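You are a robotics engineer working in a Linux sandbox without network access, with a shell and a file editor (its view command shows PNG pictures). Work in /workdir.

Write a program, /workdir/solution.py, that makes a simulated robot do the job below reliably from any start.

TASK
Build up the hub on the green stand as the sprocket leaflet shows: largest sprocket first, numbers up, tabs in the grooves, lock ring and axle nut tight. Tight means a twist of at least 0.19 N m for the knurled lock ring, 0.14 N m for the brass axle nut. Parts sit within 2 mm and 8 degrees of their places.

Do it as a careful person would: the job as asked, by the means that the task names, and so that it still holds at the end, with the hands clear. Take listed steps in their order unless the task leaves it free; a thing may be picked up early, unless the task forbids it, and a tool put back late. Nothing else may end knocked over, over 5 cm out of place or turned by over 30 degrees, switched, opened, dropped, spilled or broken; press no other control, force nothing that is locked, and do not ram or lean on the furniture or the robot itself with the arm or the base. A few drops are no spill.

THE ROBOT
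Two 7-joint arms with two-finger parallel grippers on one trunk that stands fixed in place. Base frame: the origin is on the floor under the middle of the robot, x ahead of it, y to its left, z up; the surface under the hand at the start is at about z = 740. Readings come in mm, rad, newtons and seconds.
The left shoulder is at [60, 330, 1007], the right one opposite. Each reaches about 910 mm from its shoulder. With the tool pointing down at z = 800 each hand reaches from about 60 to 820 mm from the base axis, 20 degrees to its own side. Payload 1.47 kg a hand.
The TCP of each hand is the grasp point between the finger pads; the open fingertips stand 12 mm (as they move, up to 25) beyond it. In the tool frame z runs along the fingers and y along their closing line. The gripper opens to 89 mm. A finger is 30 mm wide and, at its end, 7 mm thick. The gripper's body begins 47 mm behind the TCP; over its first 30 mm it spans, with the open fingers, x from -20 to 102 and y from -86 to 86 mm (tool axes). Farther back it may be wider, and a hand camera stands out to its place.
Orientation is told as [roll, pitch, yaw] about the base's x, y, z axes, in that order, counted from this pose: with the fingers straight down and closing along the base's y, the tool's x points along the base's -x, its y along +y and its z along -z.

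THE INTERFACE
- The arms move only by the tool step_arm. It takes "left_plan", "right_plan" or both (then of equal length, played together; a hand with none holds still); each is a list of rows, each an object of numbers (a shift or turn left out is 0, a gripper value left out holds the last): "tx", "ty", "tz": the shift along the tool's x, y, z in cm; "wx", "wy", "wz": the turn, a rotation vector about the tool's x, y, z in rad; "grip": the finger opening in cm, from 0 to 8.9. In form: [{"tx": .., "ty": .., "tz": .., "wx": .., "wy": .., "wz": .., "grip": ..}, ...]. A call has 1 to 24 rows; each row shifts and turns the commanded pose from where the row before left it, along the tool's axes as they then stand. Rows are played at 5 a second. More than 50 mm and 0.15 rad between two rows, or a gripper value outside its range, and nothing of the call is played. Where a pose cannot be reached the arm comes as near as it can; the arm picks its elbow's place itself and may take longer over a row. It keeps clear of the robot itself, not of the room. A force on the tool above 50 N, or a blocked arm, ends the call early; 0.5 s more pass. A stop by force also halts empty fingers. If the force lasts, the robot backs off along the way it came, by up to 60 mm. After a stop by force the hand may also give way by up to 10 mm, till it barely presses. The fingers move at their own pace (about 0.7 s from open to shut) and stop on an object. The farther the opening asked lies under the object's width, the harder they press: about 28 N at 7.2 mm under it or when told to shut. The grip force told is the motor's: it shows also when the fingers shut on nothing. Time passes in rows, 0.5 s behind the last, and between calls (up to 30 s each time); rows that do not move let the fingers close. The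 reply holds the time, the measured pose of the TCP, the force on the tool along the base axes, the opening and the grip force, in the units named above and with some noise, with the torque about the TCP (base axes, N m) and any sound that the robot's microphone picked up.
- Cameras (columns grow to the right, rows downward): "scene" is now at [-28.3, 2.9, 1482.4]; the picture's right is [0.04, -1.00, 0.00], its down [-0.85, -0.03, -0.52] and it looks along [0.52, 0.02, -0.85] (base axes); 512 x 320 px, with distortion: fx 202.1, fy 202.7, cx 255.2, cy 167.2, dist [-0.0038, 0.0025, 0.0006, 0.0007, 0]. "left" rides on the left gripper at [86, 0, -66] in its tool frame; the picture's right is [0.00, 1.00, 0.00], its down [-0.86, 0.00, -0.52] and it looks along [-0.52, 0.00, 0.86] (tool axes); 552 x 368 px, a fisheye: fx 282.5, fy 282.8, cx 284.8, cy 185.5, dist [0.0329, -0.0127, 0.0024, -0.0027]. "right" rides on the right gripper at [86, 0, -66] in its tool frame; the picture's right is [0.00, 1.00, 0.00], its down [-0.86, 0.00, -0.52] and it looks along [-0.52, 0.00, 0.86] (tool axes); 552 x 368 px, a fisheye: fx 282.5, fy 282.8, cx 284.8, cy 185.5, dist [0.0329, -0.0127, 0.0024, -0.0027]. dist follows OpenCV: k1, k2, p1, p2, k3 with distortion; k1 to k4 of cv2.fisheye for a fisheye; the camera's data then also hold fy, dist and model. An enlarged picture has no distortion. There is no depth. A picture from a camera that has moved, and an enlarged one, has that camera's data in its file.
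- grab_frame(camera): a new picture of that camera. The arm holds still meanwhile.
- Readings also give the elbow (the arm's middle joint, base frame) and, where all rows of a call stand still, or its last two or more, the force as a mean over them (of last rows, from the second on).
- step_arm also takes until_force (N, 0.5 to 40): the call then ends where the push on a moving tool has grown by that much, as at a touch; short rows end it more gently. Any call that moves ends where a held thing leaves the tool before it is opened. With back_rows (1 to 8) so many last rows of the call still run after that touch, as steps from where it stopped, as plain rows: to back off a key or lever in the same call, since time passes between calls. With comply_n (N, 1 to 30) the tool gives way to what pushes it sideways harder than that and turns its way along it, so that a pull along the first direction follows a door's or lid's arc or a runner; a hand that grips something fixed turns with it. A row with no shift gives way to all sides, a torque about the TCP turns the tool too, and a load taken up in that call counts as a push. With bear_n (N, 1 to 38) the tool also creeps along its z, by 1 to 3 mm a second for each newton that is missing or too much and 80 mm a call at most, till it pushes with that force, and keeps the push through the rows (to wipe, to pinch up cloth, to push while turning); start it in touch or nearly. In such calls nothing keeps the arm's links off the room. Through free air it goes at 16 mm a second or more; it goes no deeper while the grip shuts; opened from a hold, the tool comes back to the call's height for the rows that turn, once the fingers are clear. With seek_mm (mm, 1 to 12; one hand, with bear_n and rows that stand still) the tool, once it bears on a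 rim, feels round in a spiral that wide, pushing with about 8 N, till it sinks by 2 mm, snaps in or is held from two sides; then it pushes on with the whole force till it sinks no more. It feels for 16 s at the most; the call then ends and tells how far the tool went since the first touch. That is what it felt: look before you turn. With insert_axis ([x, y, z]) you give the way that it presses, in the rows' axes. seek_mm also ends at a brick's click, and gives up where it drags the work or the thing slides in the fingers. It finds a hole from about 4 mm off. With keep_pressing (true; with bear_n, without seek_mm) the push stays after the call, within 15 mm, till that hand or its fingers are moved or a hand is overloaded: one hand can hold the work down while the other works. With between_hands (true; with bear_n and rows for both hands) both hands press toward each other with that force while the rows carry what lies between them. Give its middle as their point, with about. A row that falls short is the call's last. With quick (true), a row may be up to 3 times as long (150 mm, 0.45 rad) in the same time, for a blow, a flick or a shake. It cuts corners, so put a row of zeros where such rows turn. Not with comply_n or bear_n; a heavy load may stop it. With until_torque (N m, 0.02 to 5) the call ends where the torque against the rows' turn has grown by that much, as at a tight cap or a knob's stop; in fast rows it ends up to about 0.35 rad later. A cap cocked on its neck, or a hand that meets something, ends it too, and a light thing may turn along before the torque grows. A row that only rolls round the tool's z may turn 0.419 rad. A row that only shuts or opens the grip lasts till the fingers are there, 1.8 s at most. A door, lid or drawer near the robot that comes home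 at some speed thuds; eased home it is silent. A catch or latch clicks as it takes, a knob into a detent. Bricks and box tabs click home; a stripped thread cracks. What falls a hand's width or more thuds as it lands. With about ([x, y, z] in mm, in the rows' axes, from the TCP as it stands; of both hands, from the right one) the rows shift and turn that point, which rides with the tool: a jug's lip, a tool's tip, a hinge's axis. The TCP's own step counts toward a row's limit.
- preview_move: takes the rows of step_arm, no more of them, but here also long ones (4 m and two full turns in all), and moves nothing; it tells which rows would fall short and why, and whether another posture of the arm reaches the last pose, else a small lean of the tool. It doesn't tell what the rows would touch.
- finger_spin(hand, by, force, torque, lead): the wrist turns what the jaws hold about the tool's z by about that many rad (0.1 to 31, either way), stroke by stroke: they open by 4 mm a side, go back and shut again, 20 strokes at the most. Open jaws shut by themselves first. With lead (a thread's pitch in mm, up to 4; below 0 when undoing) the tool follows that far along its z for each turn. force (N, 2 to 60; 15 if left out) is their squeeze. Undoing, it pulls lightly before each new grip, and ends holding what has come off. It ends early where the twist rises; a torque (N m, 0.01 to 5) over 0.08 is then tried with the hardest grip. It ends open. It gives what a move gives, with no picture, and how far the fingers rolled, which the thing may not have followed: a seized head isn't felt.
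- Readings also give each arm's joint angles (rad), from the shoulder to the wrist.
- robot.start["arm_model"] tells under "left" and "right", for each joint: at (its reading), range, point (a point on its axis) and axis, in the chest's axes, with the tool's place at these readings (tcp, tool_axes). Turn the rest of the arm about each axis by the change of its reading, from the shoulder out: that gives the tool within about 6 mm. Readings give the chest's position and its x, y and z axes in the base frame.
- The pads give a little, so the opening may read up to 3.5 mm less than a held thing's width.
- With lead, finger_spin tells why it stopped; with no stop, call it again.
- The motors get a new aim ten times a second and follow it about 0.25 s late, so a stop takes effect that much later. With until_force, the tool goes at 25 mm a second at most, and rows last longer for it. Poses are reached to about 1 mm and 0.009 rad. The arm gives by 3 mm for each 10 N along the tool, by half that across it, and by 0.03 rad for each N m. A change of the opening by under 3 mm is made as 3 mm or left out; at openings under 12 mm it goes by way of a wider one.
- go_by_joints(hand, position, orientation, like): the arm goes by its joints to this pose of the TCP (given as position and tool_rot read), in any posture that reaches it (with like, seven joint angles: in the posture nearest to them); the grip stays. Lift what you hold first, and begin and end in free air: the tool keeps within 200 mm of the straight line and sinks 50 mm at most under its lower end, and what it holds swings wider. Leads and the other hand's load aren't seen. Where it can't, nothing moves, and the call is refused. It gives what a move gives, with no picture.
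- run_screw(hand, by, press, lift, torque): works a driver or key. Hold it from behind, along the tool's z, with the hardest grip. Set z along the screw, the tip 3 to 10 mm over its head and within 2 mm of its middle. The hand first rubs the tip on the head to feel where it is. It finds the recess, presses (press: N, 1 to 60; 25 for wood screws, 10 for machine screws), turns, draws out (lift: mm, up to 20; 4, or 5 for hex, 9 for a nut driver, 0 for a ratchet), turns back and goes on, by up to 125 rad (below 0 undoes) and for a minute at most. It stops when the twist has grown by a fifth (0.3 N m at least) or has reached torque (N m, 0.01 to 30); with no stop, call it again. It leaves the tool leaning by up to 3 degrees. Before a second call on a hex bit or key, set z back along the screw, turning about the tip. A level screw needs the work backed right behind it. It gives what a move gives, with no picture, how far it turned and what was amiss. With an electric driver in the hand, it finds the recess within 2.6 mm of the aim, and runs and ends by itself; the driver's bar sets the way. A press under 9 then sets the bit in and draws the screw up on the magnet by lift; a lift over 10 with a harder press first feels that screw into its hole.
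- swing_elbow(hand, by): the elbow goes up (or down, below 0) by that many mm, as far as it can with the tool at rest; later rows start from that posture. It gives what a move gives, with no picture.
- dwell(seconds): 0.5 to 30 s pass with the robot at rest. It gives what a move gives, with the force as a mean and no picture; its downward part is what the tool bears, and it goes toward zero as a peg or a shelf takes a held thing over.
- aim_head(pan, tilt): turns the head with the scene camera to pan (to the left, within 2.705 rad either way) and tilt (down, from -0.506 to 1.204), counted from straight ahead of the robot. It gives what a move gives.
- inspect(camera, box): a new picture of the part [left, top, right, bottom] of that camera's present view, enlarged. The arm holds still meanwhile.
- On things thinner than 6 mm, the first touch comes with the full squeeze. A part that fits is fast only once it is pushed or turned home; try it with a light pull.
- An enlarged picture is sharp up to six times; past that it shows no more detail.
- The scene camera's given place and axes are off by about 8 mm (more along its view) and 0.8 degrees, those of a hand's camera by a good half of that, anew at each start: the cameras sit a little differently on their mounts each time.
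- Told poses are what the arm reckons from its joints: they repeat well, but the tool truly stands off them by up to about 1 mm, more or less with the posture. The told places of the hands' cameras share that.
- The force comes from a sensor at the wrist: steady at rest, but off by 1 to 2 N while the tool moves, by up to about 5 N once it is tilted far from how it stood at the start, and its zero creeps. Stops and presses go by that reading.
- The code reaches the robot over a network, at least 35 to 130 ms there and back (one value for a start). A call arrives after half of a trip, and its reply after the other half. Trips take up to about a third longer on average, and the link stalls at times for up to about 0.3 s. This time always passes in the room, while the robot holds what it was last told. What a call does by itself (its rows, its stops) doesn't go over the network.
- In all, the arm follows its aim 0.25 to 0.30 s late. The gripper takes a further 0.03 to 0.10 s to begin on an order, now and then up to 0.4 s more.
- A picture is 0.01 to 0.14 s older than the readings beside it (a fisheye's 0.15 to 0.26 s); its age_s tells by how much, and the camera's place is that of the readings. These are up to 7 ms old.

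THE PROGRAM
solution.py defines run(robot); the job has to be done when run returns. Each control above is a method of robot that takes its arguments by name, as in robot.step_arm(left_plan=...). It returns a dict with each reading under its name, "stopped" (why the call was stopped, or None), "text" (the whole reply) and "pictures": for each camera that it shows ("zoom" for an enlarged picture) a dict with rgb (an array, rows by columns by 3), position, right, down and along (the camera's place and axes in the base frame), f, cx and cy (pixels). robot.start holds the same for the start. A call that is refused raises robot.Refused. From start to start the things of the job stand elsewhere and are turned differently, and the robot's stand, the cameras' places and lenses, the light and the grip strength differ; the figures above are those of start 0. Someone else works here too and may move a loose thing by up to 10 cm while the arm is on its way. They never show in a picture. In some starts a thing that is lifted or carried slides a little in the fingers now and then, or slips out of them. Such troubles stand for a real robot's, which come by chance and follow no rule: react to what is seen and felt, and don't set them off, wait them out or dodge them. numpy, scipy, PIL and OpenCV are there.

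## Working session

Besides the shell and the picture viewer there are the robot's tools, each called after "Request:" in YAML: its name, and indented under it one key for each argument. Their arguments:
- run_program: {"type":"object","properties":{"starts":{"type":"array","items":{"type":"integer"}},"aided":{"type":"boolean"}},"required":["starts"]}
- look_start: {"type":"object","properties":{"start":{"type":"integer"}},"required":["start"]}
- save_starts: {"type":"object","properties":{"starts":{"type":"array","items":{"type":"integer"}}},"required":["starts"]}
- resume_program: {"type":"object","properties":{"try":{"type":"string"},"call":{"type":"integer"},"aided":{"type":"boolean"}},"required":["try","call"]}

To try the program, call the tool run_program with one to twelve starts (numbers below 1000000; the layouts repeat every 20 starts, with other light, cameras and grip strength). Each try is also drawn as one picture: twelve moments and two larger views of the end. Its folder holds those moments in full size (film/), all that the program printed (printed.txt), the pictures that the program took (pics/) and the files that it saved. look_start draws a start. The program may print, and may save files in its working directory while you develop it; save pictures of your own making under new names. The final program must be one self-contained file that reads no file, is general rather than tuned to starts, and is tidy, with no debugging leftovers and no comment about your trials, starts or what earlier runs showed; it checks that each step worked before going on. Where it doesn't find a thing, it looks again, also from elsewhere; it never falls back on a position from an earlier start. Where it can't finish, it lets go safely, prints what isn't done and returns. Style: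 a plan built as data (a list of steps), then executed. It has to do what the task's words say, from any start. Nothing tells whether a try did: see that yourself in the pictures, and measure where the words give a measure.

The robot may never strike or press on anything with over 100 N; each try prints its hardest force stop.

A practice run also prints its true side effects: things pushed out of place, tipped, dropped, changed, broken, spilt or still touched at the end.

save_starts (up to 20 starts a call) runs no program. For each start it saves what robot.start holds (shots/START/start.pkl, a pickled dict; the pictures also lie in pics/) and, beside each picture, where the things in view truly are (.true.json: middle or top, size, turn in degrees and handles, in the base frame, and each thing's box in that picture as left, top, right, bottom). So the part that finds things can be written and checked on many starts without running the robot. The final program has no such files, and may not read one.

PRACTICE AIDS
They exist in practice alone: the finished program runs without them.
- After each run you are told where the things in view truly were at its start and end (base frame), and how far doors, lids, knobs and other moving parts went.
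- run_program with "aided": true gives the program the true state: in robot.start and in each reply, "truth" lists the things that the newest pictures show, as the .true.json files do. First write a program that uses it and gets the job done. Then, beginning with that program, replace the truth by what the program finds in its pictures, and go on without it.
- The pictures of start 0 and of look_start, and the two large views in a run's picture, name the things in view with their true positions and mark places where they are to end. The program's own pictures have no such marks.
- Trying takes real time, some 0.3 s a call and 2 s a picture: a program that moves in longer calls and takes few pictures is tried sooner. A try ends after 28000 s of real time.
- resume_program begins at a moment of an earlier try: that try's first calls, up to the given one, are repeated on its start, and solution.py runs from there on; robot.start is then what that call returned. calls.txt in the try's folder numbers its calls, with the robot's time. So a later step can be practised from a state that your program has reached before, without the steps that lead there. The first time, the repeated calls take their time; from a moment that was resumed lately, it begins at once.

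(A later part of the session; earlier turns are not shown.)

```bash
cd /workdir && sed -n 292,630p src/g_job.py
```

```text
        """How far the points keep from the stand and the hub, whose thin discs are taken as thicker."""
        x, y, z = self.hub.p
        columns = [(x, y, radius, z + low - 12, z + high) for _, radius, low, high in self.bulk(built)]
        return min(clearance(points, columns), box_clearance(self.hub.inv(points), -STAND_HALF, STAND_HALF, STAND_TOP))

    def clutter_clearance(self, points):
        """How far the points keep from the leaflet and the clutter that slope up behind the board."""
        ahead, _, up = self.bench.inv(points).T
        return (0.7 * (BOARD_HIGH[0] + up - BOARD - ahead)).min()

    def room(self, points, spare, built):
        """How far the points keep from the hub with so many parts on and from all else but the thing at `spare`."""
        others = [column for column in self.loose_things() if math.dist(column[:2], spare[:2]) > column[2]]
        return min(self.hub_clearance(points, built), clearance(points, others), self.clutter_clearance(points))

    def ground_clearance(self, points):
        """How far the points keep from the board and the table."""
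        points = self.bench.inv(points)
        return min(box_clearance(points, BOARD_LOW, BOARD_HIGH, BOARD), points[:, 2].min() - TABLE)

    def gets_to(self, arm, *tools):
        """Whether the arm reaches these poses with its wrist and forearm clear of the hub and the clutter."""
        if not all(map(arm.reaches, tools)):
            return False
        points = np.vstack([arm.forearm(tool) for tool in tools])
        return min(self.hub_clearance(points, len(self.plan)), self.clutter_clearance(points)) > 60

    @staticmethod
    def way_in(tool, grasp, distance):
        return tool + distance * (-tool.R[:, 2] if grasp.slanted else UP)

    def swept(self, tool, grasp):
        """Points that the hand passes on its way to the grasp, short of the last bit, which it feels."""
        way = [self.way_in(tool, grasp, distance) for distance in np.linspace(6, HOVER, 6)]
        hand = hand_points(grasp.opening)
        return np.vstack([pose(hand) for pose in way + [way[-1] + rise * UP for rise in (20, 40, 60, 85)]])

    def on_peg(self, kind, pose):
        return abs(pose.p[2] - self.hub.p[2] - kind.tops[0]) < 3 and pose.tilt < 0.06

    def on_stack(self, pose):
        return pose.p[2] > self.hub.p[2] + SHOULDER - 20

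    def grasp_sets(self, kind, pose):
        """The sets of grasps for a part as it lies, the preferred one first. On a flat part two sets take turns."""
        if kind is SLEEVE and pose.tilt > 0.2:
            return [tumbled_grasps(pose)]
        if not kind.low_grasps or (self.on_peg(kind, pose) and not self.tried):
            return [kind.grasps]
        flat = pose.p[2] < self.hub.p[2] + kind.tops[1] + 2
        return [kind.flat_grasps, kind.low_grasps] if flat and len(self.tried) % 4 > 1 else [kind.low_grasps]

    def choose_grasp(self, kind, pose, built, stay=1):
        """The arm and grasp for a part, and the room that they leave; or None. A part that cannot
        be lifted past the hub with so many parts on gets a hold that drags it."""
        overhang = max(radius for _, radius, _, _ in self.bulk(built))
        gap = np.inf if self.on_stack(pose) else self.off_axis(pose.p) - kind.radius - overhang
        sets = [[grasp for grasp in grasps if grasp.slanted or gap > 3] for grasps in self.grasp_sets(kind, pose)]
        sets.append(hooks(kind, pose) if gap < 50 else [])
        return next(filter(None, (self.best_grasp(grasps, pose, built, stay) for grasps in sets)), None)

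    def best_grasp(self, grasps, pose, built, stay):
        """Of the grasps in reach, the one that leaves the most room and is the most natural."""
        options = []
        for grasp in grasps:
            tool = pose * grasp.tool
            swept, sight = self.swept(tool, grasp), np.linspace(tool(CAMERA_MOUNT.p), pose.p + 25 * UP, 15)
            if self.hub_clearance(swept, built) < 1 or self.clutter_clearance(swept) < -8:
                continue
            room = min(self.room(np.vstack([swept, sight]), pose.p, built), 12)
            ground = min(self.ground_clearance(tool(hand_points(grasp.opening))), 2)
            failures = sum(math.dist(tool.p, old.p) < 20 and angle_between(tool, old) < 0.3 for old in self.tried)
            for arm in self.arms:
                heading = arm.side * arm.heading(tool)
                cost = 2 * abs(heading - natural_heading(tool)) + 0.03 * max(0.0, -arm.side * pose.p[1])
                cost += grasp.handicap + 3 * failures + stay * (arm is not self.working)
                if not grasp.prone or (room > 5 and heading < 2.3):
                    options.append((room + 6 * ground - cost, arm, grasp, room))
        for _, arm, grasp, room in sorted(options, key=lambda option: -option[0]):
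            way = [self.way_in(pose * grasp.tool, grasp, distance) for distance in (150, 0)]
            if self.gets_to(arm, *way) and (arm.posture_for(way[1])[0][3] < 3.05 or arm.follows(*way)):
                return arm, grasp, room
        return None

    # ---- picking

    @staticmethod
    def second_look(sighting, near):
        """The part's pose from both looks, which together tell its height."""
        kind, pose, far = sighting.kind, sighting.pose, sighting.view
        pairs, tilt = [(far, sighting.shape), (near, sighting.shape)], 0.1 if pose.tilt > 0.06 else 0.01
        starts = [along_sight(far, pose, rise) for rise in range(-9, 10, 3)]
        pose, _ = best_of(refine(pairs, start, leeway(kind, 3, 2, tilt)) for start in starts)
        pose, support = refine(pairs[1:], pose, leeway(kind, 1, 0.01, 0.002))
        note("again", pose.p, pose.yaw, pose.tilt, _, support)
        if support < 0.35:
            raise Trouble(f"the {kind.name} is no longer where it was")
        return pose if pose.tilt > 0.06 else level(pose.p, pose.yaw)

    def take(self, sighting):
        """Picks up a part that has been seen from close by, or else drags it clear of the hub."""
        choice = self.choose_grasp(sighting.kind, sighting.pose, self.done, stay=10)
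        if not choice:
            raise Trouble(f"the {sighting.kind.name} is out of reach")
        arm, grasp, _ = choice
        self.remember(sighting.kind, sighting.pose)
        self.tried.append(sighting.pose * grasp.tool)
        self.travel(arm, self.way_in(self.tried[-1], grasp, HOVER), opening=grasp.opening)
        (self.drag if grasp.drags else self.pick)(arm, grasp, sighting)

    def freest_way(self, arm, grasp, sighting):
        """The shift along the board that takes a hooked part clear of the hub and meets the least."""
        place, radius = sighting.pose.p, sighting.kind.radius
        moving = np.vstack([arm.aim(hand_points(grasp.opening)) + 4 * UP, arc(radius, spacing=6)[0] + place])
        shifts = [np.array(polar(length, angle)) for length in (30, 50, 70, 95) for angle in spins(16)]
        shifts = [s for s in shifts if self.off_axis(place + s) > max(120, radius + 75) and arm.reaches(arm.aim + s)]
        return max(shifts, default=np.zeros(3), key=lambda shift: -0.05 * np.linalg.norm(shift) + sum(
            min(self.room(moving + share * shift, place, self.done), 8) for share in (0.33, 0.67, 1)))

    def drag(self, arm, grasp, sighting):
        """Pulls a part from under the stack to where a hand can come down on it."""
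        kind, tool = sighting.kind, sighting.pose * grasp.tool
        note("hook", arm.name, arm.heading(tool), tool.R[2, 2], (sighting.pose.p - self.hub.p))
        try:
            arm.move(self.way_in(tool, grasp, 10), until_force=6)
            if not arm.feel(tool, 2.5, step=1):
                arm.feel(tool + -16 * UP, 2.5, step=1)
            arm.move(arm.aim + 0.5 * UP)
            if grasp.width:
                arm.grip(8)
            start = arm.aim.p
            arm.feel(arm.aim + self.freest_way(arm, grasp, sighting), 5, step=3)
            arm.feel(arm.aim + -16 * UP, 2.5, step=1)
            note("dragged", start - tool.p, arm.aim.p - start, arm.opening)
        finally:
            arm.grip(grasp.opening)
            end = arm.aim.p
            arm.feel(self.way_in(arm.aim, grasp, HOVER), 12, step=5)
        self.forget(sighting)
        self.remember(kind, (sighting.pose + (end - start)).at_height(self.hub.p[2] + BOARD + kind.height))

    def pick(self, arm, grasp, sighting):
        kind, pose = sighting.kind, sighting.pose
        note("grasp", arm.name, arm.heading(pose * grasp.tool), grasp.tool.inv.p, self.room(self.swept(pose * grasp.tool, grasp), pose.p, self.done), 'REVERSED' * sighting.reversed)
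        arm.move(self.way_in(pose * grasp.tool, grasp, CLOSE), until_force=8)
        pose = self.second_look(sighting, arm.look(pose.p, kind.radius + 9))
        arm.move(self.way_in(pose * grasp.tool, grasp, 14), until_force=8)
        self.close_on(arm, kind, grasp, pose)
        self.hold = Hold(arm, kind, grasp, arm.pose.inv * pose, pose, sighting.reversed)
        if self.on_peg(kind, pose):
            self.obstacles.append((*pose.p[:2], min(kind.radius, 24), 0, pose.p[2]))
        if self.feel(arm.aim + 10 * UP, 12):
            raise Trouble(f"the {kind.name} does not come free")
        arm.move(self.way_in(arm.aim, grasp, HOVER - 10))
        self.forget(sighting)

    def close_on(self, arm, kind, grasp, pose):
        arm.feel(pose * grasp.tool, 3)
        short = (pose.inv * arm.pose).p[2] - grasp.tool.p[2]
        if short > 4:
            tips = arm.pose([[-8, side * (arm.opening / 2 + 4), fingertip(arm.opening)] for side in (-1, 1)])
            self.obstacles += [(x, y, 10, z - 10, z + 5) for x, y, z in tips]
            raise Trouble(f"the fingers do not get down to the {kind.name}")
        arm.grip(grasp.width - 8)
        note("closed", short, arm.opening - grasp.width, arm.reading("wrist_force"), arm.reading("finger_force"))
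        if not arm.grips(grasp.width, excess=2):
            raise Trouble(f"the fingers did not close on the {kind.name} as they should")

    def gripping(self):
        return self.hold.arm.grips(self.hold.grasp.width)

    def feel(self, goal, force, step=2.0):
        """A guarded move with a part in the fingers."""
        touched = self.hold.arm.feel(goal, force, step)
        if not self.gripping():
            raise Trouble(f"the {self.hold.kind.name} slipped out")
        return touched

    def let_go(self):
        arm, grasp = self.hold.arm, self.hold.grasp
        self.hold = None
        arm.grip(grasp.opening)
        arm.move(arm.aim + 45 * UP, step=20)

    # ---- turning over

    @staticmethod
    def way_out(arm, tool):
        """From the meeting of the hands: straight back, then with the fingers turned down."""
        back = tool + [0, arm.side * 150, 0]
        axis = np.cross(tool.R[:, 2], -UP)
        return [back, Pose(back.p, turn(*axis / np.linalg.norm(axis) * math.acos(-tool.R[2, 2])) @ tool.R)]

    def meeting(self, taker):
        """The tool's pose that stands the held part on edge between the arms, and the other hand's
        grasp from behind it, with its fingers across those of the first."""
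        hold, giver, options = self.hold, self.hold.arm, []
        behind = Pose([0, 0, -hold.kind.height], turn(x=math.pi))
        holding = hand_points(hold.grasp.width)
        gaps = [cdist(holding, (hold.part * behind * grasp.tool)(hand_points(grasp.opening))).min()
                for grasp in hold.kind.grasps]
        for spin in spins(36):
            part = Pose([500, 0, self.hub.p[2] + 200], turn(x=-giver.side * math.pi / 2) @ turn(z=spin))
            for grasp in [grasp for grasp, gap in zip(hold.kind.grasps, gaps) if gap > 0.8 * max(gaps)]:
                tools = {giver: part * hold.part.inv, taker: part * behind * grasp.tool}
                if all(abs(tool.R[2, 1]) < 0.98 for tool in tools.values()):
                    cost = sum(3 * tool.R[2, 2] - tool.R[2, 0] for tool in tools.values())
                    options.append((cost, tools, grasp, part * behind))
        for _, tools, grasp, part in sorted(options, key=lambda option: option[0]):
            if all(arm.reaches(goal) for arm, tool in tools.items() for goal in [tool] + self.way_out(arm, tool)):
                return tools[giver], grasp, part
        raise Trouble(f"the hands cannot meet to turn the {hold.kind.name} over")

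    def take_over(self, taker, grasp, pose):
        """Closes the other hand on the held part, which it expects at this pose, and gives its hold."""
        kind, out = self.hold.kind, pose.R[:, 2]
        taker.move(*self.way_out(taker, pose * grasp.tool)[::-1], pose * grasp.tool + 100 * out, opening=89)
        view = taker.look(pose.p, kind.radius + 20)
        seen = Sighting(kind, *best_of(fit_part(view, kind, pose, 8, tilt) for tilt in (0, 0.15)), view)
        seen = seen if shows_number(view, kind, seen.pose) else upside_down(seen)
        grasp = min(kind.grasps, key=lambda other: angle_between(seen.pose * other.tool, taker.aim))
        taker.move(seen.pose * grasp.tool + CLOSE * out, opening=grasp.opening)
        pairs = [(view, seen.shape), (taker.look(pose.p, kind.radius + 9), seen.shape)]
        pose, support = refine(pairs, seen.pose, leeway(kind, 2, 2, 0.02))
        note("behind", (seen.pose.inv * pose).p, seen.score, support, seen.reversed)
        if support < 0.4:
            raise Trouble(f"the {kind.name} is not seen in the other hand")
        taker.move(pose * grasp.tool + 14 * out)
        self.close_on(taker, kind, grasp, pose)
        return Hold(taker, kind, grasp, taker.pose.inv * pose, self.hold.origin, seen.reversed)

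    def turn_over(self):
        """Passes the part to the other hand, which takes it from its other side."""
        giver, taker = sorted(self.arms, key=lambda arm: arm is not self.hold.arm)
        tool, grasp, pose = self.meeting(taker)
        back, down = self.way_out(giver, tool)
        self.travel(giver, down)
        giver.move(back, tool, step=30)
        idle, opening = taker, grasp.opening
        try:
            opening, self.hold = self.hold.grasp.opening, self.take_over(taker, grasp, pose)
            self.working, idle = taker, giver
        finally:
            idle.grip(opening)
            idle.move(*self.way_out(idle, idle.aim), idle.parking, step=20)
            self.working.move(*self.way_out(self.working, self.working.aim), step=30)

    # ---- setting aside

    def free_spots(self):
        """The tool's poses that have the held part, as it is turned now, on free pieces of the board."""
        hold, arm, things = self.hold, self.hold.arm, self.loose_things()
        start, lying = arm.aim, arm.aim * hold.part
        foot = lying([0, 0, -hold.kind.height]) - hold.kind.radius * math.sin(lying.tilt) * UP
        spots = [self.bench([x, y, BOARD]) for x in np.arange(BOARD_LOW[0] + 35, BOARD_HIGH[0] - 60, 15)
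                 for y in range(-300, 301, 15) if 180 < math.hypot(x, y) < 300]
        ample = hold.kind.radius + 25
        spots.sort(key=lambda spot: 0.02 * np.linalg.norm(spot - foot) - min(clearance(spot[None], things), ample))
        for spot in spots:
            tool = start + (spot - foot)
            if clearance(spot[None], things) > hold.kind.radius and self.gets_to(arm, tool):
                if self.room(self.swept(tool, hold.grasp), [0, 0], self.done) > 6:
                    yield tool

    def put_down(self, tools):
        """Sets the held part down with the first of these poses of the tool at which it is felt to land."""
        hold, arm = self.hold, self.hold.arm
        for tool in tools:
            with suppress(OutOfReach):
                self.travel(arm, tool + (hold.kind.radius + 10) * UP)
                if self.feel(tool + -8 * UP, 3, step=1):
                    self.remember(hold.kind, arm.pose * hold.part)
                    return self.let_go()
        raise Trouble(f"there is no free place for the {hold.kind.name}")

    def put_back(self):
        """Sets the held part down where it was taken from, or else on a free place."""
        self.put_down(chain([self.hold.origin * self.hold.part.inv], self.free_spots()))

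    def clear_sleeve(self):
        """Moves the sleeve away if the sprockets would overhang it, and tells whether it is clear."""
        if not self.hold:
            sighting = self.find(SLEEVE)
            choice = self.choose_grasp(SLEEVE, sighting.pose, len(self.plan))
            if choice and choice[2] >= 12 and not choice[1].slanted:
                self.remember(SLEEVE, sighting.pose)
                return True
            self.take(sighting)
        if not self.hold:
            return False
        self.put_down(self.free_spots())
        return True

    # ---- fitting

    def over_hub(self, height, shift=(0, 0), twist=0.0):
        """The tool's pose that has the held part on the hub's axis, its underside at this height."""
        hold = self.hold
        return self.hubs[hold.arm] * level([*shift, height + hold.kind.height], hold.yaw + twist) * hold.part.inv

    def underside(self):
        """Where the middle of the held part's underside is, in the hub's frame."""
        hold = self.hold
        return (self.hubs[hold.arm].inv * hold.arm.pose * hold.part)([0, 0, -hold.kind.height])

    def choose_turn(self):
        """Turns the part as the leaflet shows it, or else as its tabs and the arm's reach allow."""
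        hold, arm = self.hold, self.hold.arm
        if hold.kind is SLEEVE and hold.part.inv(CAMERA_MOUNT.p)[2] < -SLEEVE.height / 2:
            hold.part = hold.part * Pose([0, 0, -SLEEVE.height], turn(x=math.pi))
        first = 0.0 if hold.kind.keyed else (self.hub.inv * hold.origin).yaw
        if hold.kind.corners:
            first -= wrap(first, 2 * math.pi / hold.kind.corners)
        hold.yaw = 0.0
        natural = arm.side * natural_heading(self.over_hub(0)) - arm.heading(self.over_hub(0))
        others = sorted(hold.kind.fitting_turns, key=lambda yaw: abs(wrap(yaw - natural)))
        for hold.yaw in others if hold.kind is SLEEVE else [first] + others:
            if self.gets_to(arm, self.over_hub(SHOULDER / 2), self.over_hub(AXLE_TOP + 40), self.viewpoint()):
                return
        raise Trouble(f"the hub is out of reach with the {hold.kind.name}")

    def viewpoint(self):
        """The tool's pose from which its camera sees the hub past the held part, or through its bore."""
        tool = self.over_hub(AXLE_TOP + 10)
        away = (self.hub.p - tool(CAMERA_MOUNT.p)) * [1, 1, 0]
        distance = np.linalg.norm(away)
        return tool + away / distance * (self.hold.kind.radius + 4) if distance > 40 else tool

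    def look_at_held(self):
        """Looks how the part lies in the fingers."""
        hold, arm, kind = self.hold, self.hold.arm, self.hold.kind
        expected = arm.pose * hold.part
        view = arm.look(expected.p, kind.radius + 10)
        shape = unhidden(kind.shape, HUB_COLUMNS, self.hubs[arm].inv * expected)
        pose, support = refine([(view, shape)], expected, leeway(kind, 2, 0.05 if kind is SLEEVE else 1, 0.03))
        if support < 0.8:
            slid = self.fit_slid(view, shape, expected)
            if slid[1] > support + (0.12 if support > 0.55 else 0):
                pose, support = slid
```

```bash
cd /workdir && cat src/e_parts.py src/a_head.py
```

```text
# ---------------------------------------------------------------- the parts and how to hold them

TABLE, BOARD, STAND_TOP = -134.3, -125.3, -111.0        # heights in the hub's frame
BOARD_LOW, BOARD_HIGH, STAND_HALF = np.array([-172, -381]), np.array([159, 381]), 57


@dataclass(frozen=True)
class Grasp:
    tool: Pose              # in the part's frame
    width: float
    slanted: bool = False   # the hand comes in along its fingers, not from straight above
    drags: bool = False     # it only serves to pull the part along
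    prone: bool = False     # the hand lies so low that it needs room, and a wrist that is not turned far
    handicap: float = 0.0

    @property
    def opening(self):
        return min(89.0, self.width + 6)


def upright_grasp(yaw, width, depth, offset=0.0):
    """Fingers straight down, their tips `depth` under the part's top."""
    axes = tool_axes(yaw)
    return Grasp(Pose(-axes @ [offset, 0, fingertip(width) - depth], axes), width, handicap=0.3 * abs(offset))


def corner_grasp(yaw, pitch, width, depth, inset=0.0, **more):
    """Fingers leaning, their lowest corners `depth` under the part's top."""
    axes = tool_axes(yaw, pitch)
    corner = turn(z=yaw) @ [inset, 0, -depth]
    return Grasp(Pose(corner - axes @ [-15, 0, fingertip(width)], axes), width, **more)


def flat_grasps(yaws, width):
    """The fingertips are rounded and may ride over a sheet that lies on the board. Where the fingers
    lean far, the corners of their flat pads get down to its edge."""
    return [corner_grasp(yaw, pitch, width, 4.5, 2.8, prone=True, handicap=handicap)
            for pitch, handicap in ((1.12, 0), (1.0, 7)) for yaw in yaws]


def rim_grasps(radius, directions, depth):
    """Grasps across a rim, in the directions in which it is narrowest and lies flat on the pads."""
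    half = math.pi / directions
    yaws, width = spins(directions, math.pi / 2 + half), 2 * radius * math.cos(half)
    return dict(grasps=[upright_grasp(yaw, width, depth) for yaw in yaws],
                low_grasps=[corner_grasp(yaw, 0.16, width, 4) for yaw in yaws], flat_grasps=flat_grasps(yaws, width))


def window_grasps(width, first):
    """Grasps by the middle, through two windows, for what is wider than the jaws."""
    yaws = spins(6, first)
    return dict(grasps=[corner_grasp(yaw, math.pi / 4, width, 7) for yaw in yaws],
                low_grasps=[corner_grasp(yaw, 0.38, width, 4, 1) for yaw in yaws], flat_grasps=flat_grasps(yaws, width))


def tumbled_grasps(pose):
    """Grasps from straight above for the sleeve where it leans or lies on its side."""
    middle, fall = pose([0, 0, -6]), math.atan2(pose.R[1, 2], pose.R[0, 2])
    tools = [Pose(middle - axes @ [offset, 0, fingertip(18) - 5], axes)
             for axes in (tool_axes(fall), tool_axes(fall + math.pi)) for offset in (0, -10, 10)]
    return [Grasp(pose.inv * tool, 18, handicap=0.3 * abs((tool.inv(middle))[0])) for tool in tools]


def hooks(kind, pose):
    """Holds for reaching under the stack: shut fingers in the part's bore, or round a small part."""
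    width, inset = (0, 0) if kind.bore > 10 else (22, 4)
    middle = level(pose([0, 0, -kind.height / 2]))
    tools = [middle * corner_grasp(yaw, pitch, width, 0, inset).tool for pitch in (0.9, 0.65) for yaw in spins(24)]
    return [Grasp(pose.inv * tool, width, slanted=True, drags=True) for tool in tools]


@dataclass(frozen=True, eq=False)
class Kind:
    name: str
    shape: Callable
    radius: float
    bore: float
    height: float
    perch: float                # its top over the board while it sits on its peg
    grasps: list
    low_grasps: list = None     # for when it is off its peg, if those differ
    flat_grasps: list = None    # for when it lies flat
    corners: int = 0            # how often its outline repeats; 0 if it is round
    keyed: bool = False         # it has tabs, and a number by one of them
    face: tuple = (0, 0)        # the radii between which its colour is judged, or its number is printed
    tint: Callable = None       # of (redder, yellower) than its surroundings: 0 to 1
    tilts: tuple = (0.15, 0.3, 0.5, 0.7)    # how far it may lean where it has been dropped

    @property
    def tops(self):
        """The heights of its top on its peg, on the board and on the table, in the hub's frame."""
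        return BOARD + self.perch, BOARD + self.height, TABLE + self.height

    @property
    def thin(self):
        return self.height < 3

    @property
    def fitting_turns(self):
        """The turns about its axis that leave it the same to the hub and the fingers."""
        return spins(3 if self.keyed else self.corners or 24)


def ramp(value, none, full):
    return np.clip((value - none) / (full - none), 0, 1)


def sprocket(teeth):
    radius, root = pitch_radius(teeth) + 2.25, pitch_radius(teeth) - 4.05
    if teeth > 21:
        grasps = window_grasps(47.0, 0)
    else:
        grasps = rim_grasps(radius, 12 if teeth >= 19 else 18, 5.5 if teeth > 12 else 4.2)
    middle, half = root - 2.35 if teeth >= 19 else (15.6 + root) / 2, min(2.2, (root - 15.6) / 4)
    return Kind(f"{teeth}-tooth sprocket", sprocket_shape(teeth), radius, 15.6, 2, 14, **grasps,
                corners=teeth, keyed=True, face=(middle - half, middle + half))


GUARD = Kind("spoke guard", guard_shape(), 61.5, 17.5, 2, 14, **window_grasps(55.6, math.pi / 6), corners=6)
SPROCKETS = [sprocket(teeth) for teeth in (28, 24, 21, 19, 17, 15, 13, 12)]
SPACER = Kind("spacer ring", ring_shape(21.0, 17.5, 2.3), 21, 17.5, 2.85, 12.9, **rim_grasps(21, 18, 3.7),
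              face=(18, 20.5), tint=lambda redder, yellower: ramp(redder, 0.1, 0.3))
LOCK_RING = Kind("lock ring", ring_shape(20.87, 14.72, 8.6), 21, 14.7, 9, 17, rim_grasps(21, 12, 6)["grasps"],
                 face=(15.5, 20), tint=lambda redder, yellower: ramp(yellower, 0, -0.15))
SLEEVE = Kind("sleeve", sleeve_shape(), 9, 5.3, 12, 17,
              [upright_grasp(yaw, 18, 8, offset) for offset in (0, -10, 10) for yaw in spins(24)]
              + [corner_grasp(yaw, pitch, 18, 10, 4, slanted=True, handicap=3.5 + 8 * pitch)
                 for pitch in (0.25, 0.45) for yaw in spins(24)],
              face=(5.8, 8.2), tint=lambda redder, yellower: ramp(yellower, 0.02, -0.12),
              tilts=(0.3, 0.55, 0.8, math.pi / 2))
NUT = Kind("axle nut", nut_shape(), 9.7, 5, 9, 17, [upright_grasp(yaw, 16.8, 6) for yaw in spins(6, math.pi / 2)],
           corners=6, face=(5.8, 8.0), tint=lambda redder, yellower: ramp(yellower, 0.02, 0.15))


@dataclass(frozen=True)
class Step:
    kind: Kind
    mouth: float        # the height on the hub at which its bore has to find the shaft
    seat: float         # the height of its underside when it is home
    torque: float = 0   # N m, for the parts that are screwed on

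    @property
    def top(self):
        return self.seat + self.kind.height


def build_plan():
    """The leaflet's steps."""
    stack = [GUARD, SPROCKETS[0]]
    for kind in SPROCKETS[1:]:
        stack += [SPACER, kind]
    plan, height = [], SHOULDER
    for kind in stack:
        plan.append(Step(kind, BODY_TOP, height))
        height += kind.height
    return plan + [Step(LOCK_RING, THREAD_TOP, height, torque=0.28),
                   Step(SLEEVE, AXLE_TOP, THREAD_TOP),
                   Step(NUT, AXLE_TOP, THREAD_TOP + SLEEVE.height, torque=0.2)]


# ---------------------------------------------------------------- room for the hand

def block(xs, ys, zs):
    ticks = [np.linspace(a, b, 2 + int(abs(b - a) / 9)) for a, b in (xs, ys, zs)]
    return np.stack(np.meshgrid(*ticks), -1).reshape(-1, 3)


def hand_points(opening):
    """Points that fill the hand, in the tool frame."""
    y, tip = opening / 2, fingertip(opening)
    knuckle = np.array([0, 55 + 0.37 * opening, -36 - 0.38 * opening])
    link = np.linspace([0, y + 16, tip - 42], knuckle, 7)
    finger = np.vstack([block((-15, 15), (y, y + 7), (tip - 40, tip)),
                        block((-10, 10), (y + 7, y + 14), (tip - 42, tip - 10)), link + [7, 0, 0], link - [7, 0, 0],
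                        block((-7, 7), (knuckle[1],) * 2, (knuckle[2] - 20, knuckle[2]))])
    body = [block((-21 - 0.16 * back, 31 + 0.07 * back), (-53, 53), (-47 - back,) * 2) for back in range(0, 161, 16)]
    return np.vstack([finger, finger * [1, -1, 1], *body,
                      block((-59, -34), (-18, 18), (-124, -83)), block((82, 114), (-15, 15), (-102, -66))])


def box_clearance(points, low, high, top):
    """The least distance from the points to a box with these corners that stands on the table."""
    beside = np.maximum(low - points[:, :2], points[:, :2] - high).max(1)
    return np.maximum(beside, points[:, 2] - top).min()


def clearance(points, columns):
    """The least distance from the points to upright columns (x, y, radius, low, high)."""
    x, y, radius, low, high = np.reshape(columns, (-1, 5)).T[:, :, None]
    beside = np.hypot(points[:, 0] - x, points[:, 1] - y) - radius
    beyond = np.maximum(low - points[:, 2], points[:, 2] - high)
    outside, inside = np.hypot(np.maximum(beside, 0), np.maximum(beyond, 0)), np.minimum(np.maximum(beside, beyond), 0)
    return float((outside + inside).min(initial=np.inf))
"""Builds up the hub: guard, sprockets and spacers, lock ring, sleeve and axle nut.

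The plan is a list of steps (`build_plan`). For each one the robot finds the part by fitting its
outline to camera pictures, takes it, lines it up over the hub, feels it onto the shaft, screws it
tight where it has a thread, and looks whether it is home before it goes on.
Lengths are in mm and angles in rad.
"""
import math
from contextlib import suppress
from dataclasses import dataclass
from itertools import chain, product
from typing import Callable

import cv2
import numpy as np
from scipy.fft import fft2, ifft2, next_fast_len
from scipy.spatial.distance import cdist
from scipy.spatial.transform import Rotation

UP = np.array([0.0, 0.0, 1.0])


# ---------------------------------------------------------------- frames

def turn(x=0.0, y=0.0, z=0.0):
    """The rotation matrix of a rotation vector."""
    return Rotation.from_rotvec([x, y, z]).as_matrix()


def rotvec(matrix):
    return Rotation.from_matrix(matrix).as_rotvec()


def wrap(angle, period=2 * math.pi):
    """The equivalent angle nearest to zero."""
    return (angle + period / 2) % period - period / 2


class Pose:
    """A rigid frame: origin p in mm and axes R."""

    def __init__(self, p=(0, 0, 0), R=np.eye(3)):
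        self.p, self.R = np.array(p, float), np.array(R, float)

    def __call__(self, points):
        return np.asarray(points, float) @ self.R.T + self.p

    def __mul__(self, other):
        return Pose(self(other.p), self.R @ other.R)

    def __add__(self, shift):
        return Pose(self.p + shift, self.R)

    def at_height(self, z):
        return Pose([self.p[0], self.p[1], z], self.R)

    @property
    def inv(self):
        return Pose(-self.p @ self.R, self.R.T)

    @property
    def yaw(self):
        return math.atan2(self.R[1, 0] - self.R[0, 1], self.R[0, 0] + self.R[1, 1])

    @property
    def tilt(self):
        return math.acos(min(1.0, self.R[2, 2]))


def angle_between(one, other):
    return np.linalg.norm(rotvec(one.R.T @ other.R))


def level(p, yaw=0.0):
    return Pose(p, turn(z=yaw))


def spins(count, first=0.0, period=2 * math.pi):
    return [first + period * k / count for k in range(count)]


def yawed(yaws):
    return [level([0, 0, 0], yaw) for yaw in yaws]


def mean_pose(poses):
    return Pose(np.mean([q.p for q in poses], 0), Rotation.from_matrix([q.R for q in poses]).mean().as_matrix())


TOOL_DOWN = np.diag([-1.0, 1.0, -1.0])
CAMERA_MOUNT = Pose([86, 0, -66], turn(y=-0.5435) @ turn(z=math.pi / 2))


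def tool_axes(yaw, pitch=0.0):
    return turn(z=yaw) @ turn(y=pitch) @ TOOL_DOWN


def fingertip(opening):
    """How far the fingertips stand beyond the TCP: they swing on 55 mm links."""
    return math.sqrt(55 ** 2 - (opening / 2 - 9) ** 2) - 30.04
```

```bash
cd /workdir && cat src/d_robot.py src/c_vision.py
```

```text
# ---------------------------------------------------------------- the robot

class Trouble(Exception):
    """A step did not go as it should."""


class OutOfReach(Trouble):
    """An arm does not get to a pose."""


class Missing(Trouble):
    """A search has been in vain."""


class Link:
    """Calls the robot's controls and keeps the newest value of each reading."""

    def __init__(self, robot):
        self.robot, self.reply = robot, robot.start

    def __call__(self, control, **arguments):
        try:
            reply = getattr(self.robot, control)(**arguments)
        except self.robot.Refused as refusal:
            raise Trouble(f"{control} was refused: {refusal}")
        self.reply = {**self.reply, **reply}
        return reply


class Head:
    def __init__(self, link):
        self.link, self.whole = link, link.robot.start["pictures"]["scene"]

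    @staticmethod
    def camera(picture):
        return Pose(picture["position"], np.column_stack([picture[k] for k in ("right", "down", "along")]))

    def aim(self, pan, tilt):
        self.link("aim_head", pan=pan, tilt=tilt)
        self.whole = self.link("grab_frame", camera="scene")["pictures"]["scene"]

    def look(self, points=None):
        """An enlarged view of the points, or of all that the camera sees. None if they lie outside it."""
        size = np.array(self.whole["rgb"].shape[1::-1])
        low, high = np.zeros(2), size
        if points is not None:
            uv = View(self.whole, self.camera(self.whole)).pixels(points)
            low, high = np.clip(uv.min(0), 0, size), np.clip(uv.max(0), 0, size)
        if min(high - low) < 12:
            return None
        picture = self.link("inspect", camera="scene", box=[int(v) for v in (*low, *high)])["pictures"]["zoom"]
        return View(picture, self.camera(picture))


class Arm:
    def __init__(self, link, name):
        self.link, self.name, self.side = link, name, 1 if name == "left" else -1
        self.lens, self.model = link.robot.start["pictures"][name], link.robot.start["arm_model"][name]
        self.mount, self.aim, self.rests = CAMERA_MOUNT, self.pose, 1
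        self.missed = []        # goals that it has lately failed to reach

    def reading(self, name):
        return np.array(self.link.reply[f"{self.name}_{name}"], float)

    @property
    def pose(self):
        turned = Rotation.from_euler("xyz", self.reading("tool_rot")).as_matrix()
        return Pose(self.reading("position"), turned @ TOOL_DOWN)

    @property
    def opening(self):
        return float(self.reading("grip_width"))

    def grips(self, width, excess=4.0):
        """Whether the fingers press on something of about this width."""
        return -5 < self.opening - width < excess and self.reading("finger_force") > 4

    def heading(self, tool):
        """The tool's yaw, counted so that the wrist never turns through its end stop."""
        middle = 2.4 * self.side
        return middle + wrap(math.atan2(-tool.R[0, 1], tool.R[1, 1]) - middle)

    def rows_through(self, goals, step, swing=0.14, sink=25.0):
        """Rows along the straight ways from goal to goal, and the pose that they command. They are
        rounded as the robot rounds them, and each makes up for the rounding of the one before."""
        aim, rows = self.aim, []
        for goal in goals:
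            start = aim
            spin = self.heading(goal) - self.heading(start)
            lean = rotvec((turn(z=spin) @ start.R).T @ goal.R)
            count = math.ceil(max(np.linalg.norm(goal.p - start.p) / step, (start.p[2] - goal.p[2]) / sink,
                                  (abs(spin) + np.linalg.norm(lean)) / swing, 0.5))
            for share in np.arange(1, count + 1) / count:
                axes = turn(z=share * spin) @ start.R @ turn(*share * lean)
                row = aim.inv * Pose(start.p + share * (goal.p - start.p), axes)
                shift, twist = np.round(row.p, 1), np.round(rotvec(row.R), 3)
                rows.append(dict(zip(("tx", "ty", "tz", "wx", "wy", "wz"), map(float, [*shift / 10, *twist]))))
                aim = aim * Pose(shift, turn(*twist))
        return rows, aim

    def play(self, rows, **stops):
        """Plays the rows and returns why they were stopped, or None."""
        for first in range(0, len(rows), 24):
            stopped = self.link("step_arm", **{f"{self.name}_plan": rows[first:first + 24]}, **stops)["stopped"]
            if stopped:
                return stopped
        return None

    def move(self, *goals, step=45.0, opening=None, **stops):
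        """Goes through free air, from goal to goal, and comes to rest. The poses reached scatter
        about the commanded ones, so their running mean keeps `aim` true."""
        rows, self.aim = self.rows_through(goals, step)
        if opening is not None:
            rows[0]["grip"] = round(opening / 10, 2)
        stopped = self.play(rows + [{}, {}], **stops)
        miss = self.aim.inv * self.pose
        if stopped or np.linalg.norm(miss.p) > 5 or angle_between(self.aim, self.pose) > 0.04:
            self.aim, self.rests = self.pose, 1
            if stopped and "left the tool" in stopped:
                raise Trouble(f"the part slipped out of the {self.name} hand")
            self.missed.append(goals[-1])
            raise OutOfReach(f"the {self.name} arm did not get there: {stopped or 'it fell short'}")
        self.rests = min(self.rests + 1, 4)
        self.aim = self.aim * Pose(miss.p / self.rests, turn(*rotvec(miss.R) / self.rests))

    def feel(self, goal, force, step=2.0):
        """Goes towards the goal and tells whether a touch stopped it."""
        start = self.aim
        rows, self.aim = self.rows_through([goal], step)
        if not self.play(rows, until_force=force):
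            return False
        way = self.aim.p - start.p
        self.aim, self.rests = Pose(start.p + way * ((self.pose.p - start.p) @ way) / (way @ way), self.aim.R), 1
        return True

    def grip(self, opening):
        self.play([{"grip": round(opening / 10, 2)}, {}, {}])

    def spin(self, turns, **limit):
        """Turns what the fingers hold along a thread of 1 mm pitch, or back. Returns the turns that
        were made and why they ended early, or None."""
        start, made, stopped = self.pose.p[2], 0.0, None
        for _ in range(6):
            left = (abs(turns) - made) * 2 * math.pi
            if stopped or left < 0.5:
                break
            if made:
                self.move(self.aim.at_height(start - math.copysign(made, turns)))
            reply = self.link("finger_spin", hand=self.name, by=math.copysign(min(left, 31), turns),
                              lead=math.copysign(1, turns), **limit)
            made, stopped = made + abs(reply["fingers rolled"]) / (2 * math.pi), reply["stopped"]
            note("spun", made, self.pose.p[2] - start, self.opening, stopped)
            self.unwind()
        return made, stopped

    def unwind(self):
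        """Rolls the wrist back to the middle of its range."""
        roll = self.side * self.reading("joint angles")[6]
        count = math.ceil(abs(roll) / 0.4 + 1e-9)
        self.play([{"wz": round(roll / count, 3)}] * count + [{}, {}])
        self.aim = self.pose

    def chain(self, angles):
        """The joints' places and axes at these angles, and the tool's pose."""
        frame, joints = Pose(self.link.reply["chest position"], np.transpose(self.link.reply["chest axes"])), []
        for angle, at, point, axis in zip(angles, self.model["at"], self.model["point"], self.model["axis"]):
            joints.append((frame(point), frame.R @ axis))
            frame = frame * Pose(point, turn(*np.multiply(axis, angle - at))) * Pose(np.negative(point))
        return joints, frame * Pose(self.model["tcp"], np.transpose(self.model["tool_axes"]))

    def posture_for(self, goal):
        """Joint angles for the goal with the elbow up, and how far they leave the tool from it."""
        bearing = self.side * -math.atan2(goal.p[1] - self.model["point"][0][1], goal.p[0] - self.model["point"][0][0])
        roll = wrap(bearing + self.side * self.heading(goal) - math.pi)
        angles = np.array([bearing + 0.3, 0, -0.3, 1.9, 0, 1.2, roll])
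        for _ in range(30):
            joints, tool = self.chain(angles)
            slopes = np.array([[*np.cross(axis, tool.p - point), *300 * axis] for point, axis in joints]).T
            slopes[:, 2] = 0
            miss = np.append(goal.p - tool.p, 300 * rotvec(goal.R @ tool.R.T))
            change = slopes.T @ np.linalg.solve(slopes @ slopes.T + 100 * np.eye(6), miss)
            angles += change * min(1.0, 0.3 / (np.abs(change).max() + 1e-9))
        return angles, np.linalg.norm(miss)

    def forearm(self, goal):
        """Points along the middle of the wrist and the forearm with the tool at the goal."""
        (elbow, _), (wrist, _) = self.chain(self.posture_for(goal)[0])[0][3:5]
        return np.vstack([np.linspace(goal([0, 0, -230]), wrist, 4), np.linspace(wrist, elbow, 10)])

    def reaches(self, goal):
        """Whether the arm gets to the goal in its working posture, away from the wrist's end stops."""
        if any(math.dist(goal.p, missed.p) < 100 and angle_between(goal, missed) < 0.3 for missed in self.missed):
            return False
        angles, miss = self.posture_for(goal)
        low, high = np.transpose(self.model["range"])
        free = (low + 0.25 < angles) & (angles < high - 0.25)
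        return miss < 1 and 0.6 < angles[3] < high[3] - 0.015 and all(free[4:])

    def follows(self, *goals):
        """Whether the robot's own preview finds the way through the goals in reach."""
        reply = self.link("preview_move", **{f"{self.name}_plan": self.rows_through(goals, 200, 0.8, 200)[0]})
        return "fall short" not in reply["text"]

    @property
    def parking(self):
        return Pose([280, 480 * self.side, 1020], tool_axes(self.side * 1.571))

    def unfold(self):
        """Goes to the parking place by the joints, into the posture that it works in."""
        self.link("go_by_joints", hand=self.name, position=self.parking.p.tolist(),
                  orientation=[0.0, 0.0, self.side * 1.571], like=self.posture_for(self.parking)[0].tolist())
        self.aim = self.parking

    def picture(self, point, radius):
        """An enlarged picture of what lies within `radius` of the point."""
        x, y, z = (self.pose * self.mount).inv(point)
        height, width = self.lens["rgb"].shape[:2]
        scale = self.lens["f"] * math.atan2(math.hypot(x, y), z) / (math.hypot(x, y) + 1e-9)
        half = float(np.clip(self.lens["f"] * radius / math.hypot(x, y, z), 46, height / 2))
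        u = np.clip(self.lens["cx"] + scale * x, half, width - half)
        v = np.clip(self.lens["cy"] + scale * y, half, height - half)
        box = [int(round(edge)) for edge in (u - half, v - half, u + half, v + half)]
        return self.link("inspect", camera=self.name, box=box)["pictures"]["zoom"]

    def look(self, point, radius):
        picture = self.picture(point, radius)
        return hand_view(picture, self.pose, self.mount, self.opening)

    def calibrate(self):
        """Finds the camera's true place on the hand from pictures of the fingers."""
        fits = []
        for opening in (30, 60, 89):
            self.grip(opening)
            picture = self.picture(self.pose([0, 0, fingertip(opening) - 8]), 24 + 0.55 * opening)
            fits.append(fit_mount(picture, self.opening))
        good = [mount for mount, support in fits if support > 0.75]
        if not good:
            raise Trouble(f"the {self.name} camera does not show its fingers clearly")
        self.mount = mean_pose(good)


# ---------------------------------------------------------------- seeing

class View:
    """An undistorted picture with the pose of its camera. `hidden` marks pixels to ignore."""

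    def __init__(self, picture, camera):
        self.rgb = np.asarray(picture["rgb"])
        self.f, self.centre = picture["f"], np.array([picture["cx"], picture["cy"]])
        self.camera = camera
        self.tone = np.sqrt(self.rgb.astype(np.float32) / 255 + 0.02)
        self.smooth = cv2.GaussianBlur(self.tone, (0, 0), 1.0)
        self.hidden = np.zeros(self.rgb.shape[:2], np.uint8)

    def pixels(self, points):
        q = self.camera.inv(points)
        return self.centre + self.f * q[..., :2] / np.maximum(q[..., 2:], 1.0)

    def hide(self, corners):
        hull = cv2.convexHull(np.round(self.pixels(corners)).astype(np.int32))
        cv2.fillConvexPoly(self.hidden, hull, 1)

    def shows(self, uv, margin=3):
        height, width = self.hidden.shape
        u, v = np.round(uv).astype(int)[..., 0], np.round(uv).astype(int)[..., 1]
        inside = (u >= margin) & (u < width - margin) & (v >= margin) & (v < height - margin)
        return inside & (self.hidden[np.clip(v, 0, height - 1), np.clip(u, 0, width - 1)] == 0)

    def edges_near(self, uv, normal, reach):
        """For each pixel: the distance along its normal to the likeliest edge, how clear that
        edge is (0 to 1), and whether the picture grows lighter (+1) or darker (-1) there."""
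        steps = np.arange(-reach - 1, reach + 1.01, 0.5)
        along = normal[:, ::-1] * [1, -1]
        line = uv[:, None] + steps[None, :, None] * normal[:, None]
        profile = sum(sample(self.smooth, line + k * along[:, None]) for k in (-1.5, 0, 1.5)) / 3
        slope = profile[:, 2:] - profile[:, :-2]
        rise = slope.sum(2)
        strength = np.linalg.norm(slope, axis=2)
        left, mid, right = strength[:, :-2], strength[:, 1:-1], strength[:, 2:]
        steps, clear = steps[2:-2], mid / (mid + 0.02)
        merit = clear * ((mid >= left) & (mid > right)) * np.exp(-0.5 * (steps / reach) ** 2)
        pick = np.arange(len(uv)), merit.argmax(1)
        bend = np.minimum((left + right - 2 * mid)[pick], -1e-6)
        offset = steps[pick[1]] + np.clip(0.25 * (left - right)[pick] / bend, -0.3, 0.3)
        return offset, clear[pick] * (merit[pick] > 0), np.sign(rise[:, 1:-1][pick])


def sample(image, uv):
    uv = uv.astype(np.float32)
    return cv2.remap(image, uv[..., 0], uv[..., 1], cv2.INTER_LINEAR, borderMode=cv2.BORDER_REPLICATE)


class Map:
    """Views laid onto the xy plane of a pose, as a field of edge directions."""

    def __init__(self, views, plane, half, cell):
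        self.plane, self.cell = plane, cell
        self.eye = plane.inv(views[0].camera.p)
        self.half = np.ceil(np.broadcast_to(half, 2) / cell).astype(int)
        x, y = np.meshgrid(*(np.arange(-n, n + 1) * cell for n in self.half))
        points = plane(np.stack([x, y, 0 * x], -1))
        self.rgb = np.zeros(x.shape + (3,), np.float32)
        field = np.zeros(x.shape, np.complex64)
        for view in views:
            uv = view.pixels(points)
            seen = view.shows(uv)
            blur = 0.5 * cell * view.f / np.linalg.norm(view.camera.p - plane.p)
            tone = sample(cv2.GaussianBlur(view.tone, (0, 0), max(blur, 0.5)), uv)
            gx, gy = (cv2.Sobel(tone, cv2.CV_32F, i, 1 - i) / 8 for i in (1, 0))
            edges = ((gx + 1j * gy) ** 2).sum(2) / ((gx * gx + gy * gy).sum(2) + 0.018 ** 2)
            field[seen], self.rgb[seen] = edges[seen], sample(view.rgb, uv)[seen]
        self.spectrum = fft2(field, [next_fast_len(n) for n in x.shape])

    def match(self, shape):
        """How well the shape's edges lie on the map's, for each place of its origin. The shape
        is drawn as the camera would see it in the middle."""
        (points, tangents), eye = shape(self.eye), self.eye
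        ends = [eye[:2] + (q - eye)[:, :2] * (eye[2] / (eye[2] - q[:, 2:])) for q in (points, points + 0.1 * tangents)]
        angle = np.arctan2(*(ends[1] - ends[0]).T[::-1])
        cells = -np.round(ends[0][:, ::-1] / self.cell).astype(int) % self.spectrum.shape
        stamp = np.zeros_like(self.spectrum)
        np.add.at(stamp, tuple(cells.T), -np.exp(-2j * angle) / max(len(cells), 1))
        return ifft2(fft2(stamp) * self.spectrum).real[:self.rgb.shape[0], :self.rgb.shape[1]].copy()

    def pose(self, column, row):
        return self.plane * Pose([*(np.array([column, row]) - self.half) * self.cell, 0])


def search(view, shape, guess, spread, variants=(Pose(),)):
    """The best place for the shape in the plane of `guess`, within `spread` mm, and the best of its variants."""
    radius = np.linalg.norm(shape(guess.inv(view.camera.p))[0], axis=1).max(initial=1)
    chart = Map([view], guess, radius + spread, float(np.clip((radius + spread) / 110, 0.3, 0.7)))
    n = int(spread / chart.cell)
    low, best = chart.half[0] - n, (-1.0, guess)
    for variant in variants:
        scores = chart.match(posed(shape, variant))[low:low + 2 * n + 1, low:low + 2 * n + 1]
        _, score, _, (column, row) = cv2.minMaxLoc(scores)
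        if score > best[0]:
            best = score, chart.pose(column + low, row + low) * variant
    return best[1]


def best_of(fits):
    return max(fits, key=lambda fit: fit[1])


def refine(pairs, pose, slack, reaches=(7, 5, 3, 2, 2)):
    """Fits the pose of a thing to (view, shape) pairs. `slack` is how far it may go along and
    about its own axes (mm, rad). Returns the pose and the share of its edges that are seen."""
    moved, glare, support = np.zeros(6), 0.0, 0.0
    stiffness = np.diag(np.append(1 / np.maximum(slack, 1e-6) ** 2, 4.0))
    for reach in reaches:
        rows, offsets, clears = [], [], []
        for view, shape in pairs:
            points, tangents = shape(pose.inv(view.camera.p))
            shown = view.shows(view.pixels(pose(points)), reach + 3)
            points, tangents = points[shown], tangents[shown]
            if len(points) < 12:
                return pose, 0.0
            uv = view.pixels(pose(points))
            normal = (view.pixels(pose(points + 0.01 * tangents)) - uv)[:, ::-1] * [1, -1]
            normal /= np.linalg.norm(normal, axis=1, keepdims=True) + 1e-12
            offset, clear, rise = view.edges_near(uv, normal, reach)
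            pull = np.stack([((view.pixels(pose(points + 0.01 * axis)) - uv) * normal).sum(1) * 100
                             for axis in np.eye(3)], 1)
            rows.append(np.column_stack([pull, np.cross(points, pull), rise]))
            offsets.append(offset), clears.append(clear)
        rows, offset, clear = np.vstack(rows), np.concatenate(offsets), np.concatenate(clears)
        step = np.append(np.zeros(6), glare)
        for width in reach * np.array([0.6, 0.4, 0.3, 0.25]):
            weight = clear ** 2 / (1 + ((offset - rows @ step) / width) ** 2) ** 2
            step = np.linalg.solve(rows.T * weight @ rows + stiffness,
                                   rows.T * weight @ offset - stiffness @ np.append(moved, 0))
        pose, moved, glare = pose * Pose(step[:3], turn(*step[3:6])), moved + step[:6], step[6]
        support = float(np.mean(np.exp(-0.5 * (offset - rows @ step) ** 2) * (clear > 0.3)))
    return pose, support


def hand_view(picture, tool, mount, opening):
    """A hand camera's view, with the fingers masked."""
    view = View(picture, tool * mount)
    tip, y = fingertip(opening), opening / 2
    for side in (-1, 1):
        for xs, ys, zs in (((-15.5, 15.5), (y - 0.3, y + 7.3), (tip - 40, tip)),
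                           ((-12, 13), (y + 1, y + 16), (tip - 42, tip - 10)),
                           ((-12, 14), (y - 3, y + 26), (-47, tip - 36))):
            view.hide(tool([(a, side * b, c) for a in xs for b in ys for c in zs]))
    return view


def fit_mount(picture, opening):
    """Where a hand's camera truly sits, from a picture of its own fingers, and how well that fits."""
    view, shape = View(picture, CAMERA_MOUNT), finger_shape(opening)
    facing = Pose([0, 0, fingertip(opening)], turn(y=0.75 * math.pi))
    best, jitter = (Pose(), 0.0), np.random.default_rng(0)
    for depth in range(-15, 16, 3):
        seen = search(view, posed(shape, facing.inv), facing * Pose([0, 0, depth]), 18)
        for k in range(5):
            nudge = Pose(jitter.normal(0, 0.3, 3), turn(*jitter.normal(0, 0.01, 3)))
            start = (seen if k < 3 else best[0] * facing) * nudge * facing.inv
            fit = refine([(view, shape)], start, [10, 10, 10, 0.02, 0.02, 0.02], (6, 4, 3, 2, 2, 1.5))
            best = best_of([best, fit])
    return best[0].inv * CAMERA_MOUNT, best[1]
```

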